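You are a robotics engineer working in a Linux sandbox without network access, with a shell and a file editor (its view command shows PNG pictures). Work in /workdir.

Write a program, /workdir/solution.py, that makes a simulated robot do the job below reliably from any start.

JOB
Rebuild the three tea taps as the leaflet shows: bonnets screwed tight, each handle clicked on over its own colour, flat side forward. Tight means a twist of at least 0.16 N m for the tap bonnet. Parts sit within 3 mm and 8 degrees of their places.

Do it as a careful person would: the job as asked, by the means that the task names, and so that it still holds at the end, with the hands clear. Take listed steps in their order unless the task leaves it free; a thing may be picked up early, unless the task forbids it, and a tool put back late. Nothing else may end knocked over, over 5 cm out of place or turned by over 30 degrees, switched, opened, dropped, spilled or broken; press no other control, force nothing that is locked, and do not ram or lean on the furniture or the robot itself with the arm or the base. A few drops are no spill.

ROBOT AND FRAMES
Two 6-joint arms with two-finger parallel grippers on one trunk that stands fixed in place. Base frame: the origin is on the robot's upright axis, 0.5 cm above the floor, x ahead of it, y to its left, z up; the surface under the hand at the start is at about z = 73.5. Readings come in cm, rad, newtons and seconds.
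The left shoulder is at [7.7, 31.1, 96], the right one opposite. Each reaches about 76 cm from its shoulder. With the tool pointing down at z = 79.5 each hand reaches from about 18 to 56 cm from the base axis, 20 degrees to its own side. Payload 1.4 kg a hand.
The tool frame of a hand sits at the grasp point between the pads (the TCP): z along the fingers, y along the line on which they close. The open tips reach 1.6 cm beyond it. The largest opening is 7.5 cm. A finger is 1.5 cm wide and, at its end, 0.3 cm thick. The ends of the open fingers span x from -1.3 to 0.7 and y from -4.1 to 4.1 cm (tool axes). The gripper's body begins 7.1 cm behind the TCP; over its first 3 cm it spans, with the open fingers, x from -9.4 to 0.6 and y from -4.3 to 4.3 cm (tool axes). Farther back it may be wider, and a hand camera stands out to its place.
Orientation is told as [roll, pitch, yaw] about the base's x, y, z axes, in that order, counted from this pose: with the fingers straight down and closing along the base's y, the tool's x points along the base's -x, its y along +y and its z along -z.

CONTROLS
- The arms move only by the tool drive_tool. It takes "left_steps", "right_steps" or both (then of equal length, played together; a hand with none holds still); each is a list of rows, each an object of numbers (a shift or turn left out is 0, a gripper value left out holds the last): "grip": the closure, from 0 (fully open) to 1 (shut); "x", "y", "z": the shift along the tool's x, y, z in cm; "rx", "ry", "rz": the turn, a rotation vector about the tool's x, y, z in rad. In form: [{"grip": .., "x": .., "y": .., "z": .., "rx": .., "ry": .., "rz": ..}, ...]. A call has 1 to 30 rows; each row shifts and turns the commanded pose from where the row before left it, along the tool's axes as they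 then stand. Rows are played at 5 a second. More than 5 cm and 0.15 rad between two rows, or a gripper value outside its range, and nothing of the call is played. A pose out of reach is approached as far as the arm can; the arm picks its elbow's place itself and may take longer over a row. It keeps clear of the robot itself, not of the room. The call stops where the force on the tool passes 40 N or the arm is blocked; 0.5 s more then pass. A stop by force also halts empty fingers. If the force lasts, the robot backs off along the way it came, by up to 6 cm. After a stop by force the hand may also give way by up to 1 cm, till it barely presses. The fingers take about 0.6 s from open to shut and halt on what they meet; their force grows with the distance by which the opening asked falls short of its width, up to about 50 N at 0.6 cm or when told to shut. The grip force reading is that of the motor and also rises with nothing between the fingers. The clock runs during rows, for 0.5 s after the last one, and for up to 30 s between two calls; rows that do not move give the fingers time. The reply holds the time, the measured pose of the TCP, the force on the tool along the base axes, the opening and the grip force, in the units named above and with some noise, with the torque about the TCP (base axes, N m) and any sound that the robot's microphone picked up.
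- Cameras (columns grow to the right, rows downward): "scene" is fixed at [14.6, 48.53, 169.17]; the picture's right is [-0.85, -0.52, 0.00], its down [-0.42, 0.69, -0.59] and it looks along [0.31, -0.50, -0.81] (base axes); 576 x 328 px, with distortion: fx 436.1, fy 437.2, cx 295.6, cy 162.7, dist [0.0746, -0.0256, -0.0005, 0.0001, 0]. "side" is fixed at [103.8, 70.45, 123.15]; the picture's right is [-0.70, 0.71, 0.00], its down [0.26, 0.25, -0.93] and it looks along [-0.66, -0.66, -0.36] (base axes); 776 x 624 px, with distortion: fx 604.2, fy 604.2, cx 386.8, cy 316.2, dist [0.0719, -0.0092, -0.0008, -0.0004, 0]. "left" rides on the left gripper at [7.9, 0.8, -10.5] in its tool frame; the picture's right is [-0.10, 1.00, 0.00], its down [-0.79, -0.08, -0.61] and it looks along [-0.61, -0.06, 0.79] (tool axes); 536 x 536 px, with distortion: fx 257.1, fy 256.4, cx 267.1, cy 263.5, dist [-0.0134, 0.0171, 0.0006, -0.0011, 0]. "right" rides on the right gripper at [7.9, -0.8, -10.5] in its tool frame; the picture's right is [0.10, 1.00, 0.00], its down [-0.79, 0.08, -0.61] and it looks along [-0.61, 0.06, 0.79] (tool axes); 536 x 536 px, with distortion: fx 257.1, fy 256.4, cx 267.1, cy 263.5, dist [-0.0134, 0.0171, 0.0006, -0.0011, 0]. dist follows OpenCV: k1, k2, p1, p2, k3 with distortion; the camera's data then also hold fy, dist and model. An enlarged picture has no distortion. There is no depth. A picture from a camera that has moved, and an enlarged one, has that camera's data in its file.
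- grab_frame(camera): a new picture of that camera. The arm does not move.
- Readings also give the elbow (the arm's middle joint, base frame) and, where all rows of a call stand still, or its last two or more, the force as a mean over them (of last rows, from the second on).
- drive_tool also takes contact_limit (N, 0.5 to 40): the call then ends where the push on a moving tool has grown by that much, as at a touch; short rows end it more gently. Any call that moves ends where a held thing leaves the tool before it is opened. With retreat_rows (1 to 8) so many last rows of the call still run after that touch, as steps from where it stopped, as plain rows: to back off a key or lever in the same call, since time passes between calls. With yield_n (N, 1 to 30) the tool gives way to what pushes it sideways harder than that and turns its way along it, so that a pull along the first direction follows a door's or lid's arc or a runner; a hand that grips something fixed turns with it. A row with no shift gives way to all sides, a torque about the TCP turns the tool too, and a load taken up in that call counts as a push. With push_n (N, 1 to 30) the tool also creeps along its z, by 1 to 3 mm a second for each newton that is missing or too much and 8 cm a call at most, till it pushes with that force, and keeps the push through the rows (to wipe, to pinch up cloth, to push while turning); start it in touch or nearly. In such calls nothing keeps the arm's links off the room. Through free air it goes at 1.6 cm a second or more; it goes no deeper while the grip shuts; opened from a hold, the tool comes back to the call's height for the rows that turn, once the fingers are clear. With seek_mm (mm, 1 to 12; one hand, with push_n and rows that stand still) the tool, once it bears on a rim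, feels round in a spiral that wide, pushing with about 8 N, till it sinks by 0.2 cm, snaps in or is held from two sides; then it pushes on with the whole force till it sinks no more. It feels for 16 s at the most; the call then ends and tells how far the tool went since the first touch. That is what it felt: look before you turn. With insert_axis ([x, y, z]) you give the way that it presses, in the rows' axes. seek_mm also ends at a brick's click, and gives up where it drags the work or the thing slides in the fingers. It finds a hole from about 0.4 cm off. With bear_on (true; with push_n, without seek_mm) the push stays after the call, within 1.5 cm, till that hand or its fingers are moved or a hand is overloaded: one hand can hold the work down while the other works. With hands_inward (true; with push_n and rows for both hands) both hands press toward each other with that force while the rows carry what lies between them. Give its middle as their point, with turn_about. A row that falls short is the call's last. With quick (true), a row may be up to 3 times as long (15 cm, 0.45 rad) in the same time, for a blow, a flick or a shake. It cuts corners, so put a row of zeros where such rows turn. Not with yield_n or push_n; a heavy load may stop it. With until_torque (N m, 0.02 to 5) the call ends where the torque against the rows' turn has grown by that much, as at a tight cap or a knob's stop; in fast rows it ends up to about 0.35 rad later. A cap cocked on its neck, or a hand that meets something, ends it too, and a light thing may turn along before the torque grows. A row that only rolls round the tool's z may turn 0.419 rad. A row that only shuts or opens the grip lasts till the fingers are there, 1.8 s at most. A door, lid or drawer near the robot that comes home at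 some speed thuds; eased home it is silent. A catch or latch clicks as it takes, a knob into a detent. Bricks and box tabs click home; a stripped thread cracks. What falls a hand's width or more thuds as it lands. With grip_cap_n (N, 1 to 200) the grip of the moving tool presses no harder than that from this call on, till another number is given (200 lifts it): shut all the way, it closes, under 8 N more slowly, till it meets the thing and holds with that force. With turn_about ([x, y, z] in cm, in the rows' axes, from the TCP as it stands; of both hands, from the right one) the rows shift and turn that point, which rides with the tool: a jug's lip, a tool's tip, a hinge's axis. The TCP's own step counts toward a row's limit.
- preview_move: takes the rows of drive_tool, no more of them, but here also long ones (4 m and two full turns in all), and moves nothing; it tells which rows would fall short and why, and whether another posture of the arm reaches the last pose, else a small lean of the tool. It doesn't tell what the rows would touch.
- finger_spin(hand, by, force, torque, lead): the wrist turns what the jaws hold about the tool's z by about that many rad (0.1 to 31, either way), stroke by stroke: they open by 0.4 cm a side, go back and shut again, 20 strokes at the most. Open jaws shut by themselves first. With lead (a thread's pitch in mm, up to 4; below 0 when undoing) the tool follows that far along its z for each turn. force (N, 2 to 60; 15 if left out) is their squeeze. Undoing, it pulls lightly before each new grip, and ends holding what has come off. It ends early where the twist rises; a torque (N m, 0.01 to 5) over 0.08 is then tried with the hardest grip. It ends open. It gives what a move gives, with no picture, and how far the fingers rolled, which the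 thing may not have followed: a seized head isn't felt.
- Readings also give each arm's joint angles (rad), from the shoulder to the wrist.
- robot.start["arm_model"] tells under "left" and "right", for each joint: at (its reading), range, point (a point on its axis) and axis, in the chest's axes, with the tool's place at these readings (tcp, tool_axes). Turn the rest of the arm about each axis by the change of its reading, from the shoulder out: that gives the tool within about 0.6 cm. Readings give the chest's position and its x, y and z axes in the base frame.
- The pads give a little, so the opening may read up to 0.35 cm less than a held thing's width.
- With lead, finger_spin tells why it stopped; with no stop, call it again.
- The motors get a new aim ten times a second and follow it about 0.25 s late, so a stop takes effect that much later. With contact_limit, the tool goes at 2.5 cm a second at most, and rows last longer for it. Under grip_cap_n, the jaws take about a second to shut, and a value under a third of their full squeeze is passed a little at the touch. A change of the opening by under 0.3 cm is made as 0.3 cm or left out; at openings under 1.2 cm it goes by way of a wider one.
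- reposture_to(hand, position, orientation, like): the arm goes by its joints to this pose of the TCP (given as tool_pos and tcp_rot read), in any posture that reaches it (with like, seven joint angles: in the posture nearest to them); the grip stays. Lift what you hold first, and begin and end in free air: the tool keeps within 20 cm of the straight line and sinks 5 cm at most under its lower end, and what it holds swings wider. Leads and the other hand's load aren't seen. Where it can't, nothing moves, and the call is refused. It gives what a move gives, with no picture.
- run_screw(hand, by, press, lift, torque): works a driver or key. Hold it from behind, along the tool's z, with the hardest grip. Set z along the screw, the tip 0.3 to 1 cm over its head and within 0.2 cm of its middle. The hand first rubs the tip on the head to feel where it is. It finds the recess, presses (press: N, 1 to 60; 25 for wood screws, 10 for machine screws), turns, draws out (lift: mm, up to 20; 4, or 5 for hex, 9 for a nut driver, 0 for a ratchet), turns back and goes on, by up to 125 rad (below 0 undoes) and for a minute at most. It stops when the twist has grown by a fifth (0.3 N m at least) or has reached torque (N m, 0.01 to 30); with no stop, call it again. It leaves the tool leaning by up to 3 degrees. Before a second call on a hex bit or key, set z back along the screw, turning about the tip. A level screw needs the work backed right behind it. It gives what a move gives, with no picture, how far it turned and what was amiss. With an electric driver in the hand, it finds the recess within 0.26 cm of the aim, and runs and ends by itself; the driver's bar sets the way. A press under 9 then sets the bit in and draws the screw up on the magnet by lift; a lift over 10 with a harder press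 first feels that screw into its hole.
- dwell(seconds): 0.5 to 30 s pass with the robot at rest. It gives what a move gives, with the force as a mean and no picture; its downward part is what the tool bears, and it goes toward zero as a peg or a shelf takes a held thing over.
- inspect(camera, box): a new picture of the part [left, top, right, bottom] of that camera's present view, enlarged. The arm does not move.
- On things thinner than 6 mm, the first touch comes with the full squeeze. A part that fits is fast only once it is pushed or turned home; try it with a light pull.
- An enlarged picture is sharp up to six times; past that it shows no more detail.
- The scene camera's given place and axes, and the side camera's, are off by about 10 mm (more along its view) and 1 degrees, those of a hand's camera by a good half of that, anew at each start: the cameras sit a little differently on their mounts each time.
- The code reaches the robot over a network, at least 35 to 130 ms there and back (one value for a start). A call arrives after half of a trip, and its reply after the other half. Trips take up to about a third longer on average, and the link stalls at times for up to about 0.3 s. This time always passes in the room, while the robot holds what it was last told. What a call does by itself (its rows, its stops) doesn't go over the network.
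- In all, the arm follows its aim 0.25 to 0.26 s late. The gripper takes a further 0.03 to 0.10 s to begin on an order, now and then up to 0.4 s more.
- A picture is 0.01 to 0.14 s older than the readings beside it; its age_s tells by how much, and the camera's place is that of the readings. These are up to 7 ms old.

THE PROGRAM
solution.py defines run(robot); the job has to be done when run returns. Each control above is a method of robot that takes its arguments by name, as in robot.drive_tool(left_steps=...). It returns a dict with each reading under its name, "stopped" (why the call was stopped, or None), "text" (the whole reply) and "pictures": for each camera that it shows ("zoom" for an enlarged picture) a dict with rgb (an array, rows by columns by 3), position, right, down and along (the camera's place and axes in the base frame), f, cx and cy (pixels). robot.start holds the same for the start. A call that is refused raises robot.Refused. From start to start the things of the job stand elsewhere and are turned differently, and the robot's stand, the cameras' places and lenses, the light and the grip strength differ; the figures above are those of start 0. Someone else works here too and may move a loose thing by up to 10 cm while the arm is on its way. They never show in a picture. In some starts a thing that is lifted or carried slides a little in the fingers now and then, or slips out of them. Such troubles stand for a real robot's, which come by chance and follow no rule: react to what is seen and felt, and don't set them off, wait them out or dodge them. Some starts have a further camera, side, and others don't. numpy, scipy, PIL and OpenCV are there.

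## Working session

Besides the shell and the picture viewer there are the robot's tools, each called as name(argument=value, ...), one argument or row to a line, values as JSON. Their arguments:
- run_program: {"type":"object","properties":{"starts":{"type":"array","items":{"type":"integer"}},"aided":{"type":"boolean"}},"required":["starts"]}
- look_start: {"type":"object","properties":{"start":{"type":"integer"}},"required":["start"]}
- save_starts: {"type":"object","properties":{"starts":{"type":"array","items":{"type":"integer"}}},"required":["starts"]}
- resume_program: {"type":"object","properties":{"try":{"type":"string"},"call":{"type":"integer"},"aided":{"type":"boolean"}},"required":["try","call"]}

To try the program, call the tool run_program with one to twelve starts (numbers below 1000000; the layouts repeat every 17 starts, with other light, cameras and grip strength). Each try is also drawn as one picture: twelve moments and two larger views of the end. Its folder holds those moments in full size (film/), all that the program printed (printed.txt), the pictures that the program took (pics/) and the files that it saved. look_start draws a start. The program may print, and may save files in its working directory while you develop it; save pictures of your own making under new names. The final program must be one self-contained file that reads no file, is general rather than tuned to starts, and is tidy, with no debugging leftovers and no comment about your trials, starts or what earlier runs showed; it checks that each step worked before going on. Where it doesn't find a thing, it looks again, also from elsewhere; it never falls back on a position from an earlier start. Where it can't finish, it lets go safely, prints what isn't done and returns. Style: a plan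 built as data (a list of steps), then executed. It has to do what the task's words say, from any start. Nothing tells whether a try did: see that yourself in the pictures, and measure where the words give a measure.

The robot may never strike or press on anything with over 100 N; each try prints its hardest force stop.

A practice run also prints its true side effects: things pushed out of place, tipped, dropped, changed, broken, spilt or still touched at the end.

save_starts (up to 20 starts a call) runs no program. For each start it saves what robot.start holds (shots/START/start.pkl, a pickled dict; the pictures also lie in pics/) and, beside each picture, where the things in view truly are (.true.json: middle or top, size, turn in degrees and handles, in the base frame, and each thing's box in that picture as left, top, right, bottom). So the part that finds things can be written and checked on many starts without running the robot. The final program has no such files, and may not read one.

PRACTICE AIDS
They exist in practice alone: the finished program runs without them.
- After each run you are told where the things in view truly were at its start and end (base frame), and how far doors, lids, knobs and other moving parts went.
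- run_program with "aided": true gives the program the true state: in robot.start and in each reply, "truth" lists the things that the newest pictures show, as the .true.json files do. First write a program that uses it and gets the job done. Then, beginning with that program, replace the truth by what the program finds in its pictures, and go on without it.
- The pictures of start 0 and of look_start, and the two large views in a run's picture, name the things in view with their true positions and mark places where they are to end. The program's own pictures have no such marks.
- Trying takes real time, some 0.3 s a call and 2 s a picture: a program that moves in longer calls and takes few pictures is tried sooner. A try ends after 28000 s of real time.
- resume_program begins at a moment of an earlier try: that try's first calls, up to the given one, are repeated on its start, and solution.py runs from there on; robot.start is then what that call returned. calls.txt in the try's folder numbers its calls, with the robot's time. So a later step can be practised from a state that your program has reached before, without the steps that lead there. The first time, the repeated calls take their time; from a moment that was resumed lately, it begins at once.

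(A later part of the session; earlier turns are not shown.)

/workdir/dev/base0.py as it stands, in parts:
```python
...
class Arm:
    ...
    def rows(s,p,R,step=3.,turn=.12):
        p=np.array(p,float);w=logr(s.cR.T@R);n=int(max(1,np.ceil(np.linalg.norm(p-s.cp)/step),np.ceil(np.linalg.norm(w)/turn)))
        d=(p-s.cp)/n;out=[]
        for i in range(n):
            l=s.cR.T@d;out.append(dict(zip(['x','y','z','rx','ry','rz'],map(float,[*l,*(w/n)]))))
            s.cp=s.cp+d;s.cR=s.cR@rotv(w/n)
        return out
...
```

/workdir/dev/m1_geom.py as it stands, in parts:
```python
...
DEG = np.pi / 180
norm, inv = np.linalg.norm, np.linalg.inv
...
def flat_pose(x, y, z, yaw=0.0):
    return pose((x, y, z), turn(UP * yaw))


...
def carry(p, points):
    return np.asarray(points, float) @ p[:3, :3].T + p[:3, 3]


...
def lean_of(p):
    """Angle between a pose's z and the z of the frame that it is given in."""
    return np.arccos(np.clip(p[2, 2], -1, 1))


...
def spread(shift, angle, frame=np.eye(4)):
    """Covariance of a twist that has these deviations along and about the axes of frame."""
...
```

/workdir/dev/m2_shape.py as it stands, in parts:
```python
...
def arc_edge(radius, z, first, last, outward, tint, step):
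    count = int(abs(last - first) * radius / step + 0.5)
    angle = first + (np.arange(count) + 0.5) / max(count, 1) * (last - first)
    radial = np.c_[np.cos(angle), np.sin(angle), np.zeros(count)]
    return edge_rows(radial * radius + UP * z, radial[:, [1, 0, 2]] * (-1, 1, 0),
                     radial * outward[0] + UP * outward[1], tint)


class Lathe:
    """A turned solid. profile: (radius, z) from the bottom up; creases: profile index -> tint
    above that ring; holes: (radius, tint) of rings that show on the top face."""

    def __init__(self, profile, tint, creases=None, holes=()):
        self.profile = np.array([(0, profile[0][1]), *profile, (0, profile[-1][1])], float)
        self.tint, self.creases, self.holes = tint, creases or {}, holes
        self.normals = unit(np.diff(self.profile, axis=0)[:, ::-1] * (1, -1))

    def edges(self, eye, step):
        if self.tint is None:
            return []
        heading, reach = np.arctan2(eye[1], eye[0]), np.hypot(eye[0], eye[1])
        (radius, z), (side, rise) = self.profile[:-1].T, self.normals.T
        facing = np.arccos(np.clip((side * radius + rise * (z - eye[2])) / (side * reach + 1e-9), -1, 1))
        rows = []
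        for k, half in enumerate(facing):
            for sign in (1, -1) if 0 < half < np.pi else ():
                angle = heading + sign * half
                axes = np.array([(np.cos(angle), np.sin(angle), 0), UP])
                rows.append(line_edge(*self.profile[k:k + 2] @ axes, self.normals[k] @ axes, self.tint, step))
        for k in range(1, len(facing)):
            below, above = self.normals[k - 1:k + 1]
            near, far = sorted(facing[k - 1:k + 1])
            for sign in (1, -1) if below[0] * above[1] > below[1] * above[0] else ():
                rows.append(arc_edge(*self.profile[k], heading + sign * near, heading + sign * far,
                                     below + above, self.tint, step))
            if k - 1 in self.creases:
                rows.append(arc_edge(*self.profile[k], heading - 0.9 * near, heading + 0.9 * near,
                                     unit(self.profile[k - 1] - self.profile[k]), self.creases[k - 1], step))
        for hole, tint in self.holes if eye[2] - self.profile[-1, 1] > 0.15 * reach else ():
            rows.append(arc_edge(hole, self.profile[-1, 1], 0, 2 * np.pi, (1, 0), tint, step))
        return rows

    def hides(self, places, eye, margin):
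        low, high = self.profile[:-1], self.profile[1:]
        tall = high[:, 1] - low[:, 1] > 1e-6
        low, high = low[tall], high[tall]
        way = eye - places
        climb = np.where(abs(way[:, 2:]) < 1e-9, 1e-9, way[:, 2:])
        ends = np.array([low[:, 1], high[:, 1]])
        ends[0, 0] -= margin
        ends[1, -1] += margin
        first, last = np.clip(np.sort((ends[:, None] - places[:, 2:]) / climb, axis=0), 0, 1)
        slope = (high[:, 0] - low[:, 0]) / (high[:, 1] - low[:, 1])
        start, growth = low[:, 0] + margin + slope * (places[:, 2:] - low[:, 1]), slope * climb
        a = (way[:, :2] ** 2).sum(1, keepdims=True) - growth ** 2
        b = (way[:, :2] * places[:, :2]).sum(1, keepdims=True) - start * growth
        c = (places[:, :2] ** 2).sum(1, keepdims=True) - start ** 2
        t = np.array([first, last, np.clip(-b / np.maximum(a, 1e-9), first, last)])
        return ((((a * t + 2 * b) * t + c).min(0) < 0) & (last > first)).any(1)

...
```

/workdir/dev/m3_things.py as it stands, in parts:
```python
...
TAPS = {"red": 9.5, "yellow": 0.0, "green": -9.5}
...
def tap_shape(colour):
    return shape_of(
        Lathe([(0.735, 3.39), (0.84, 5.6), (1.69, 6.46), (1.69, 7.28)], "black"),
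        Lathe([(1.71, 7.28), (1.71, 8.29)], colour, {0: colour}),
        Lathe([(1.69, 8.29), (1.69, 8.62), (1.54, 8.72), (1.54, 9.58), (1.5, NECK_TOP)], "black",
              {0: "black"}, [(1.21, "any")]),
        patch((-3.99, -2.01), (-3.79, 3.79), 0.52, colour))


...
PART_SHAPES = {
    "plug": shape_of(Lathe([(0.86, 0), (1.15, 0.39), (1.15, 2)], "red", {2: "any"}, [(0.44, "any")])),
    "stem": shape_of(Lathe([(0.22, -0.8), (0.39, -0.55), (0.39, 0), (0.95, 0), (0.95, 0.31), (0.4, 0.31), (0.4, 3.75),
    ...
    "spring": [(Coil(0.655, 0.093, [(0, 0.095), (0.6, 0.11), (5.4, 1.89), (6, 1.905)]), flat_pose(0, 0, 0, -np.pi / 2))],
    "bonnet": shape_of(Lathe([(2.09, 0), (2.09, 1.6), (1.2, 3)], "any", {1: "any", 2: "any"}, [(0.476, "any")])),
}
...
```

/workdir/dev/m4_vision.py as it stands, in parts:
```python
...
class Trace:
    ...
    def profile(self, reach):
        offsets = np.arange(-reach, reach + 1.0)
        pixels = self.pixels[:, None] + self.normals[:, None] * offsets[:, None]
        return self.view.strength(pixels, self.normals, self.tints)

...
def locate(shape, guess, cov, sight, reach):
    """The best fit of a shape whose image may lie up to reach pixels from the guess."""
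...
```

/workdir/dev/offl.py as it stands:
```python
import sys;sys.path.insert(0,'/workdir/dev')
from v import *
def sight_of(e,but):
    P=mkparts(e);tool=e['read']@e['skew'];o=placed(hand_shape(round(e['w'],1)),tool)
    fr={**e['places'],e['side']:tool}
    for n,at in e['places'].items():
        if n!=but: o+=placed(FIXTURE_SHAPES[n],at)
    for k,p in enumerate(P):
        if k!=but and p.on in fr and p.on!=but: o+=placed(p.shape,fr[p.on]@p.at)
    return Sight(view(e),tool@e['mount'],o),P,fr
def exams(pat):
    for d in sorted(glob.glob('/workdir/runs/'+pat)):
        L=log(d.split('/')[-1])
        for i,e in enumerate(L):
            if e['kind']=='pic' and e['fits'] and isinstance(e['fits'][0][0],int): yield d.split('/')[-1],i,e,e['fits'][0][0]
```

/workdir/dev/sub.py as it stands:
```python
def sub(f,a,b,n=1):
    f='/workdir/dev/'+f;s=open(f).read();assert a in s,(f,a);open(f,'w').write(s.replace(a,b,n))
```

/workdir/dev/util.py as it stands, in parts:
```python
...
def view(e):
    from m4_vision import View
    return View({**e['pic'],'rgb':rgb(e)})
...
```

```bash
cd /workdir && python3 dev/brief.py '011_start0' '011_start34' | cut -c1-420
```

```text
== 011_start0
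0 survey None None: SCENE 18
21 fit plug green: FETCH right 2 [38. 50.] .50 e.59 e.43 e.44 e.44 LOWERED plug green 0 0 .31 e.44 e.57 NOW [.06 -9.51 9.14] .46 -19.96
62 seat plug green: EASIEST right [23. 20.] .06 POKED 1.27 TROUBLE 98 the plug sticks in the green tap
99 seat plug green #1: EASIEST right [23. 20.] .06 POKED .84 TROUBLE 137 the plug sticks in the green tap
138 seat plug green #2: EASIEST right [23. 20.] .06 POKED .80 TROUBLE 168 the plug sticks in the green tap
169 seat plug green #3: EASIEST right [23. 20.] .06 POKED .82 TROUBLE 198 the plug sticks in the green tap
199 fit plug yellow: FETCH left 0 [28. -10.] .44 e.64 e.36 e.37 e.37 LOWERED plug yellow 0 0 .38 e.39 e.66 NOW [.03 .03 9.2 ] .35 -30.03
239 seat plug yellow: EASIEST right [23. 30.] .13 POKED 1.53 TROUBLE 277 the plug sticks in the yellow tap
278 seat plug yellow #1: EASIEST right [28. 40.] .13 POKED 1.31 TROUBLE 312 the plug sticks in the yellow tap
313 seat plug yellow #2: EASIEST right [23. 30.] .12 POKED .83 TROUBLE 356 the plug sticks in the yellow tap
357 seat plug yellow #3: EASIEST right [23. 30.] .13 POKED -.03
398 fit plug red: FETCH left 1 [23. -20.] .23 e.66 e.42 e.39 e.49 LOWERED plug red 0 0 .07 e.40 e.09 NOW False [. 9.5 8.85] .00 -10.02
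434 seat plug red:
434 fit stem yellow: FETCH left 3 [33. -10.] .29 e.80 e.79 e.72 e.75 LOWERED stem yellow 0 0 -.05 e.76 e.83 NOW [-.03 .03 9.04] 1.78 -29.89
474 fit stem red: FETCH left 4 [28. -20.] .18 e.80 e.79 e.68 e.75 LOWERED stem red 0 0 .05 e.77 e.80 NOW [.01 9.57 9.12] 1.98 -10.08
514 fit spring yellow: FETCH left 6 [33. -10.] .29 e.56 e.55 e.59 e.52 LOWERED spring yellow 0 0 -.15 e.47 e.26 NOW False [. . 9.38] .00 -29.93 TROUBLE 558 the spring did not stay in the yellow tap
559 fit spring yellow #1: LOST spring [-. . 9.38] SCENE 573 FETCH left 7 [33. -10.] .31 e.56 e.54 e.59 e.52 LOWERED spring yellow 0 0 1.69 e.46 LOWERED spring yellow 0 0 1.63 e.48 LOWERED spring yellow .20 0 1.59 e.47 LOWERED spring yellow -.20 0 2.15 e.49 LOWERED spring yellow 0 .20 1.97 e.53 LOWERED spring yellow 0 -.20 1.55 e.52 LOWERED spring yellow .40 0 .07 e.40 !! thud e.35 NOW [-.01 -. 9.3 ] 2.74 -28.53
780 fit spring red: FETCH left 8 [28. -20.] .20 e.56 e.58 e.62 e.59 LOWERED spring red 0 0 .06 e.46 e.52 NOW [.05 9.52 9.35] 1.09 -19.46
821 fit bonnet red: FETCH right 9 [33. -30.] .38 e.59 e.55 e.52 e.52 LOWERED bonnet red 0 0 .03 e.48 e.51 NOW [-.01 9.47 9.42] .25 70.01
867 tighten bonnet red: EASIEST left [28. 10.] .23 e.50 |9.44: 5 10 8 5 9 6 e.54 |9.41: 10 9 7 5 8 11 e.50 |9.30: 4 6 5 6 5 10 e.51 |9.25: 5 4 3 8 6 6 e.52 |9.14: 6 10 5 2 4 2 e.51 |9.06: 13 5 10 5 10 10 e.51 |8.91: 10 4 6 12 6 9 e.47 |8.86: 8 8 15 7 8 21 e.53 |8.77: 34 66 e.47 TIGHT [-.05 9.51 8.81] .24
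1021 fit bonnet yellow: FETCH right 10 [23. -30.] .21 e.51 e.58 e.48 e.49 LOWERED bonnet yellow 0 0 .07 e.49 e.41 NOW [-.02 -.02 9.41] .32 59.93
1064 tighten bonnet yellow: EASIEST right [28. 80.] .25 e.54 |9.43: 9 7 9 2 8 8 e.52 |9.30: 5 6 7 7 4 8 e.54 |9.22: 7 9 -3 5 7 7 e.54 |9.15: 6 7 10 5 3 8 e.54 |9.09: 11 8 8 10 7 1 e.53 |9.01: 5 10 8 10 7 3 e.53 |8.94: 5 6 7 10 9 11 e.54 |8.83: 5 7 5 7 14 31 e.54 |8.72: 54 55 e.49 TIGHT [-.03 -.03 8.74] .19
1239 fit handle red: FETCH right 13 [38. .] .57 e.64 e.47 e.57 e.53 LOWERED handle red 0 0 1.33 e.54 LOWERED handle red 0 0 .10 e.52 e.62 NOW [.02 9.53 11.96] .54 19.46
1301 click handle red: EASIEST left [33. .] .48 e.68 e.63 askew 18.58 .42 [.04 9.52 11.91] e.69 askew .29 .80 [-.02 9.51 11.92] p6 p8 p10 p12 p14 !! snap p16 e.69 e.72 CLICKED [.03 9.48 11.79] .61 -.07
1333 fit handle yellow: FETCH right 14 [38. .] .41 e.65 e.52 e.63 e.66 LOWERED handle yellow 0 0 -.02 e.67 e.67 NOW [.02 .01 11.91] .58 11.34
1370 click handle yellow: EASIEST right [33. .] .38 e.67 e.63 askew 11.55 1.27 [.02 .05 11.93] e.67 askew -.09 .40 [.06 .03 11.94] p6 p8 p10 p12 p14 p16 !! snap p18 e.69 e.69 CLICKED [-.04 -.04 11.79] .55 -.48 END calls 1407 cpu 109.17
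== 011_start34
0 survey None None: SCENE 18
21 fit plug green: FETCH right 2 [38. 50.] .51 e.62 e.40 e.44 e.45 LOWERED plug green 0 0 .27 e.44 e.58 NOW [.02 -9.47 9.18] .24 -19.91
62 seat plug green: EASIEST right [23. 20.] .06 POKED 1.39 TROUBLE 100 the plug sticks in the green tap
101 seat plug green #1: EASIEST right [23. 20.] .06 POKED 1.26 TROUBLE 134 the plug sticks in the green tap
135 seat plug green #2: EASIEST right [23. 20.] .06 POKED .62 TROUBLE 174 the plug sticks in the green tap
175 seat plug green #3: EASIEST right [23. 20.] .06 POKED .53 TROUBLE 218 the plug sticks in the green tap
219 fit plug yellow: FETCH left 0 [28. -10.] .44 e.65 e.38 e.31 e.43 LOWERED plug yellow 0 0 .19 e.41 e.63 NOW [-.03 -.05 9.26] .50 -30.16
266 seat plug yellow: EASIEST right [23. 30.] .13 POKED 1.55 TROUBLE 303 the plug sticks in the yellow tap
304 seat plug yellow #1: EASIEST right [23. 30.] .12 POKED 1.35 TROUBLE 337 the plug sticks in the yellow tap
338 seat plug yellow #2: EASIEST right [23. 30.] .12 POKED .85 TROUBLE 373 the plug sticks in the yellow tap
374 seat plug yellow #3: EASIEST right [23. 30.] .12 POKED .57 TROUBLE 403 the plug sticks in the yellow tap
404 fit plug red: FETCH left 1 [23. -20.] .23 e.65 e.41 e.31 e.45 LOWERED plug red 0 0 .25 e.40 e.60 NOW [.02 9.54 9.21] .45 -10.06
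442 seat plug red: EASIEST left [23. -30.] .11 POKED 1.53 TROUBLE 481 the plug sticks in the red tap
482 seat plug red #1: EASIEST left [23. -30.] .11 POKED 1.23 TROUBLE 517 the plug sticks in the red tap
518 seat plug red #2: EASIEST left [23. -30.] .11 POKED .68 TROUBLE 571 the plug sticks in the red tap
572 seat plug red #3: EASIEST left [23. -30.] .11 POKED .65 TROUBLE 613 the plug sticks in the red tap END calls 621 cpu 39.10
```

```bash
cd /workdir && for d in runs/014*; do echo == $d; grep -E '^(P|STEP)' $d/out.txt | awk '{ if ($1=="STEP") printf "\n%s %s %s:", $4, $6,$7; else if ($2=="push") printf " (%s %s F%s p%s)", $3,$4,$5,$6; else printf " [%s]", $0 }' | grep stem | cut -c1-520; done
```

```text
== runs/014_start2
173 stem green: (0 11.96 F0 p9.20) (0 11.56 F0 p9.20) (0 11.20 F1 p9.20) (0 11.16 F7 p9.20) (2 11.12 F7 p9.20) (4 11.07 F8 p9.20) (6 10.96 F10 p9.20) (5 10.99 F10 p9.20) (7 10.94 F11 p9.20) (9 10.85 F14 p9.10) (11 10.45 F13 p8.80) (10 10.04 F11 p8.30) (9 9.97 F13 p8.20) (11 9.65 F13 p8.00) (10 9.44 F12 p7.70) (9 9.42 F12 p7.70) (11 9.04 F13 p7.40) (10 8.97 F13 p7.20) [P END 7.20 -134 0]
222 stem yellow: (0 6.29 F0 p9.00) [P END 9.00 -132 2]
304 stem red:
== runs/014_start4
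102 stem green: (0 12.06 F2 p9.30) (0 12.05 F0 p9.30) (2 11.24 F2 p9.30) (1 11.16 F2 p9.30) (3 10.98 F5 p9.20) (2 10.99 F3 p9.20) (4 10.99 F5 p9.20) (6 10.92 F8 p9.20) (8 10.76 F10 p9.20) (7 10.77 F8 p9.20) (9 10.71 F10 p9.20) (11 10.30 F11 p8.80) (10 10.04 F11 p8.60) (9 10.01 F10 p8.60) (11 9.46 F11 p8.00) (10 9.24 F10 p7.80) (9 9.18 F11 p7.60) (11 8.84 F12 p7.40) [P END 7.30 -103 0]
143 stem red: (0 12.55 F0 p9.10) (2 11.73 F0 p9.10) (1 11.54 F4 p9.10) (0 11.57 F5 p9.10) (2 11.49 F6 p9.10) (4 11.45 F7 p9.10) (6 11.37 F10 p9.10) (8 11.01 F12 p8.90) (7 10.96 F10 p8.90) (9 10.85 F15 p8.90) (8 10.83 F11 p8.90) (10 10.75 F13 p8.80) (12 10.66 F15 p8.80) (14 10.49 F17 p8.80) (13 10.48 F18 p8.80) (15 10.41 F19 p8.80) [P END 8.80 -122 17]
== runs/014_start5
178 stem green:
227 stem yellow: [P END 0 0 0]
307 stem red: (0 11.84 F1 p8.80) (0 11.77 F6 p8.80) (2 11.74 F6 p8.80) (4 11.67 F8 p8.80) (6 10.71 F5 p8.30) (5 10.60 F7 p8.20) (4 10.59 F5 p8.20) (6 10.55 F9 p8.20) (8 10.54 F9 p8.20) (10 10.47 F11 p8.20) (12 10.42 F14 p8.20) (14 10.34 F15 p8.20) (16 10.29 F16 p8.20) [P END 8.20 -112 11]
== runs/014_start6
165 stem green: [P END 9.20 -97 1]
245 stem yellow: (0 12.24 F0 p9.10) (0 12.24 F0 p9.10) (2 11.48 F0 p9.10) (1 11.17 F0 p9.10) (0 11.03 F4 p9.10) (0 10.98 F6 p9.10) (2 10.96 F4 p9.10) (4 10.87 F7 p9.10) (6 10.77 F9 p9.00) (5 10.78 F9 p9.00) (7 10.73 F10 p9.00) (9 10.69 F12 p9.00) (11 10.62 F13 p9.00) (13 10.41 F13 p8.90) (12 10.28 F13 p8.80) (11 10.20 F13 p8.70) (13 10.15 F13 p8.70) (15 9.51 F14 p8.10) (14 8.84 F13 p7.40) [P END 7.40 -103 0]
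317 stem red: (0 12.32 F0 p9.10) (2 11.73 F0 p9.10) (1 11.67 F0 p9.10) (3 11.16 F1 p9.10) (2 11.01 F3 p9.00) (1 11.01 F5 p9.00) (3 10.93 F6 p9.00) (5 10.88 F8 p9.00) (7 10.80 F7 p9.00) (9 10.55 F10 p8.80) (8 10.52 F9 p8.70) (10 10.02 F10 p8.30) (9 9.74 F8 p7.90) (8 9.51 F8 p7.70) (7 9.50 F8 p7.70) (9 9.21 F9 p7.40) (8 9.02 F8 p7.30) (7 9.06 F7 p7.30) (9 8.91 F8 p7.10) [P END 7.10 -106 0]
```

```bash
cd /workdir && for d in runs/010_start0 runs/010_start17 runs/011_start0 runs/011_start1 runs/011_start12 runs/011_start15 runs/011_start3; do grep -E ' tw |TIGHT|STROKE' $d/out.txt | awk '{ if ($1=="tw") s=s sprintf(" %d:%.1f:%d",$3,$5,$7*100); else if ($1=="STROKE") s=s " |"; else { print substr(s, length(s)-110); s="" } }'; done
```

```text
7:6 60:0.9:12 75:0.3:6 90:1.2:9 | 15:0.2:8 30:0.7:8 45:0.7:15 60:0.9:7 75:1.0:8 90:1.9:21 | 15:1.7:34 20:2.2:66
:7 60:0.7:10 75:0.9:9 90:1.2:11 | 15:0.6:5 30:0.7:7 45:0.2:5 60:0.6:7 75:0.9:14 90:2.1:31 | 15:2.7:54 20:2.4:55
75:1.3:9 90:1.2:11 | 15:1.1:12 30:1.2:10 45:1.4:12 60:1.3:13 75:1.7:7 90:2.2:23 | 15:2.0:30 20:1.4:36 25:2.1:50
6 90:0.1:5 | 15:0.4:7 30:0.5:6 45:0.3:9 60:0.3:10 75:1.0:18 80:0.9:24 85:0.6:31 90:1.0:31 | 15:3.2:47 20:2.2:48
11 60:1.0:11 75:0.9:8 90:1.0:12 | 15:0.4:8 30:0.8:7 45:0.7:8 60:0.8:7 75:1.2:13 90:1.8:23 | 15:1.7:26 20:1.2:39
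```

```bash
cd /workdir && export OMP_NUM_THREADS=1 && grep -h "examine.*spring stand" runs/01[01]*/out.txt | cut -c1-90; python3 dev/v.py 011_start0 557 558 820 433 61 -h 330 -c 5
```

```text
   examine 221 spring stand 0.50 208 moved(tool) [-0.08 -0.01 -0.04] [ 0.01 -0.29  0.43] T
   examine 141 spring stand 0.50 169 moved(tool) [0.06 0.14 0.13] [ 0.85 -0.24 -0.06] TRUE
   examine 6183 spring stand 0.12 257 moved(tool) [-0.55 -0.02 -1.03] [-1.   -1.14  0.57] 
   examine 558 spring stand 0.26 119 moved [ 0.1   0.13 -0.69] [-1.93  2.12  2.53] TRUE [4
   examine 779 spring stand 0.35 198 moved [ 0.01 -0.05 -0.54] [2.62 0.82 1.43] TRUE [50.1
   examine 820 spring stand 0.52 170 moved [ 0.06  0.01 -0.22] [ 0.81  0.74 -9.44] TRUE [5
   examine 655 spring stand 0.38 199 moved [ 0.1  -0.    0.13] [2.32 0.39 9.66] TRUE [51.0
   examine 698 spring stand 0.36 195 moved [-0.   -0.03 -0.13] [  2.32   1.96 -11.61] TRUE
   examine 742 spring stand 0.54 152 moved [-0.1  -0.   -0.35] [ 1.15  0.24 -3.56] TRUE [4
```

View /workdir/tmp/a.png

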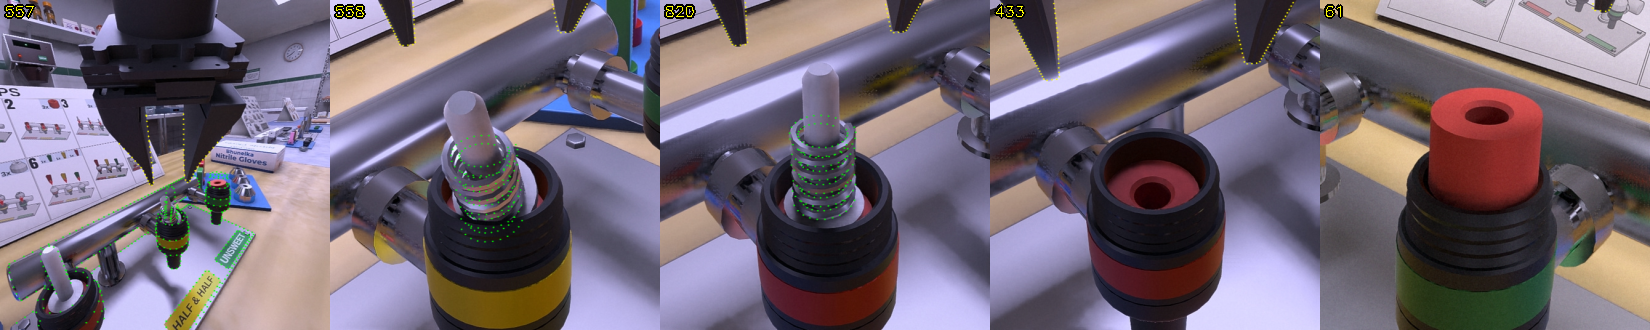

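```bash
cd /workdir && export OMP_NUM_THREADS=1 && mkdir -p dev/old/r015 && cp dev/m*.py dev/old/r015/ && cat > tmp/ed.py <<'EOF'
import sys;sys.path.insert(0,'/workdir/dev')
from sub import sub
D='/workdir/dev/'
sub('m2_shape.py','''above that ring; holes: (radius, tint) of rings that show on the top face."""

    def __init__(self, profile, tint, creases=None, holes=()):''','''above that ring; bore: the radius of a hole in the top face."""

    def __init__(self, profile, tint, creases=None, bore=0):''')
sub('m2_shape.py','self.tint, self.creases, self.holes = tint, creases or {}, holes','self.tint, self.creases, self.bore = tint, creases or {}, bore')
sub('m2_shape.py','''        for hole, tint in self.holes if eye[2] - self.profile[-1, 1] > 0.15 * reach else ():
            rows.append(arc_edge(hole, self.profile[-1, 1], 0, 2 * np.pi, (1, 0), tint, step))''','''        if eye[2] - self.profile[-1, 1] > 0.15 * reach:
            rows.append(arc_edge(self.bore, self.profile[-1, 1], 0, 2 * np.pi, (1, 0), "any", step))''')
sub('m2_shape.py','''        return ((((a * t + 2 * b) * t + c).min(0) < 0) & (last > first)).any(1)''','''        mouth = places + way * (self.profile[-1, 1] - places[:, 2:]) / climb
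        in_bore = np.maximum(norm(places[:, :2], axis=1), norm(mouth[:, :2], axis=1) + margin) < self.bore
        return ((((a * t + 2 * b) * t + c).min(0) < 0) & (last > first)).any(1) & ~in_bore''')
sub('m3_things.py','{0: "black"}, [(1.21, "any")])','{0: "black"}, 1.21)')
sub('m3_things.py','{2: "any"}, [(0.44, "any")])','{2: "any"}, 0.44)')
sub('m3_things.py','[(0.476, "any")])','0.476)')
EOF
cat dev/sub.py; python3 tmp/ed.py; cat > tmp/t1.py <<'EOF'
import sys;sys.path.insert(0,'/workdir/dev')
from offl import *
import time
for pat in ('011*','012*','013*'):
  for d,i,e,k in exams(pat):
    s,P,fr=sight_of(e,k);p=P[k]
    if p.on!='stand' or p.name not in('plug',): continue
    tap=min(TAPS,key=lambda t:abs(TAPS[t]-p.at[1,3]))
    out=[]
    t0=time.time()
    for z in (9.2,8.5,7.8,7.0):
        g=fr['stand']@flat_pose(0,TAPS[tap],z)
        f=locate(p.shape,g,spread((0.05,0.05,0.3),(0.03,0.03,0.15)),s,0.5*s.view.f/norm((g-s.camera)[:3,3]))
        a=inv(fr['stand'])@f.pose
        out.append('%.2f/%d z%.2f l%d'%(f.support,f.count,a[2,3],lean_of(a)/DEG))
    T=[t for t in e['truth'] or [] if 'plug' in t['name']]
    tt=''
    if T:
        c=carry(g,p.middle);t=min(T,key=lambda t:norm(c-t['centre']));tt='%.1f %s'%(t['centre'][2]-1-fr['stand'][2,3],t['tilt'])
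    print(d[:3],d[9:],i,' | '.join(out),'T',tt)
EOF
python3 tmp/t1.py
```

```text
def sub(f,a,b,n=1):
    f='/workdir/dev/'+f;s=open(f).read();assert a in s,(f,a);open(f,'w').write(s.replace(a,b,n))
011 0 60 0.57/226 z9.14 l0 | 0.22/210 z8.74 l0 | 0.14/82 z7.73 l1 | 0.06/49 z6.78 l0 T 9.6 1
011 0 237 0.66/208 z9.20 l0 | 0.66/208 z9.20 l0 | 0.22/157 z7.93 l4 | 0.04/84 z7.05 l0 T 9.5 0
011 0 432 0.08/192 z8.92 l0 | 0.34/152 z7.83 l2 | 0.31/90 z7.75 l0 | 0.47/58 z6.92 l0 T 7.2 0
011 1 62 0.52/216 z9.20 l0 | 0.15/189 z8.62 l0 | 0.16/89 z7.77 l0 | 0.05/43 z6.63 l0 T 10.1 0
011 1 259 0.62/212 z9.24 l0 | 0.19/195 z8.78 l0 | 0.13/156 z7.84 l2 | 0.03/40 z6.56 l0 T 9.0 0
011 1 428 0.61/219 z9.25 l0 | 0.18/191 z8.69 l0 | 0.19/163 z8.00 l2 | 0.04/89 z7.12 l0 T 9.2 0
011 12 191 0.61/240 z9.22 l0 | 0.26/219 z8.85 l4 | 0.19/177 z7.85 l1 | 0.01/75 z7.01 l0 T 9.1 1
011 12 390 0.66/229 z9.27 l0 | 0.23/204 z8.75 l1 | 0.26/170 z8.01 l6 | 0.02/80 z7.00 l0 T 9.3 0
011 12 613 0.64/218 z9.28 l0 | 0.64/218 z9.27 l0 | 0.10/97 z7.47 l0 | 0.10/97 z7.45 l0 T 9.4 0
011 15 60 0.65/220 z9.23 l0 | 0.25/206 z8.85 l1 | 0.22/74 z7.73 l1 | 0.05/58 z7.01 l0 T 9.1 1
011 15 259 0.64/210 z9.27 l0 | 0.64/210 z9.27 l0 | 0.24/157 z7.93 l3 | 0.02/74 z6.97 l0 T 9.4 1
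011 15 447 0.14/180 z8.70 l0 | 0.36/154 z7.95 l2 | 0.35/152 z7.91 l2 | 0.66/83 z7.08 l3 T 7.1 0
011 3 65 0.65/221 z9.25 l0 | 0.22/199 z8.80 l0 | 0.16/110 z7.71 l0 | 0.05/51 z6.75 l0 T 9.4 1
011 3 267 0.60/212 z9.25 l0 | 0.60/212 z9.25 l0 | 0.23/158 z7.86 l2 | 0.04/89 z7.06 l0 T 9.5 0
011 3 459 0.54/201 z9.24 l1 | 0.54/201 z9.23 l1 | 0.18/148 z7.92 l1 | 0.08/89 z7.24 l1 T 9.4 1
011 34 60 0.58/210 z9.18 l0 | 0.21/195 z8.79 l0 | 0.14/159 z7.85 l0 | 0.04/46 z6.79 l0 T 9.6 0
011 34 264 0.64/208 z9.25 l0 | 0.24/183 z8.74 l1 | 0.21/157 z8.03 l3 | 0.06/81 z7.12 l1 T 9.4 0
011 34 440 0.61/196 z9.22 l0 | 0.61/197 z9.21 l0 | 0.24/81 z7.72 l1 | 0.07/82 z6.99 l1 T 9.5 0
012 2 49 0.62/218 z8.87 l2 | 0.62/218 z8.87 l2 | 0.14/183 z8.06 l1 | 0.03/54 z6.86 l0 T 9.6 2
012 4 81 0.07/188 z8.71 l0 | 0.12/163 z8.01 l4 | 0.04/90 z7.80 l0 | 0.64/66 z7.04 l5 T 5.9 0
012 4 119 0.56/194 z8.98 l3 | 0.56/194 z8.98 l3 | 0.13/86 z7.81 l0 | 0.08/93 z7.33 l0 T 8.2 3
012 4 160 0.53/185 z8.90 l2 | 0.53/185 z8.89 l2 | 0.18/152 z8.00 l2 | 0.12/83 z6.74 l0 T 8.5 2
012 6 51 0.50/233 z9.00 l1 | 0.50/233 z9.00 l1 | 0.15/184 z7.89 l3 | 0.06/46 z6.87 l0 T 8.1 2
012 6 88 0.08/196 z9.23 l1 | 0.07/171 z8.54 l0 | 0.23/109 z7.80 l1 | 0.70/68 z7.09 l4 T 6.5 0
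012 6 126 0.51/180 z8.97 l1 | 0.51/179 z8.96 l1 | 0.20/139 z7.90 l1 | 0.07/81 z6.99 l0 T 8.8 1
```

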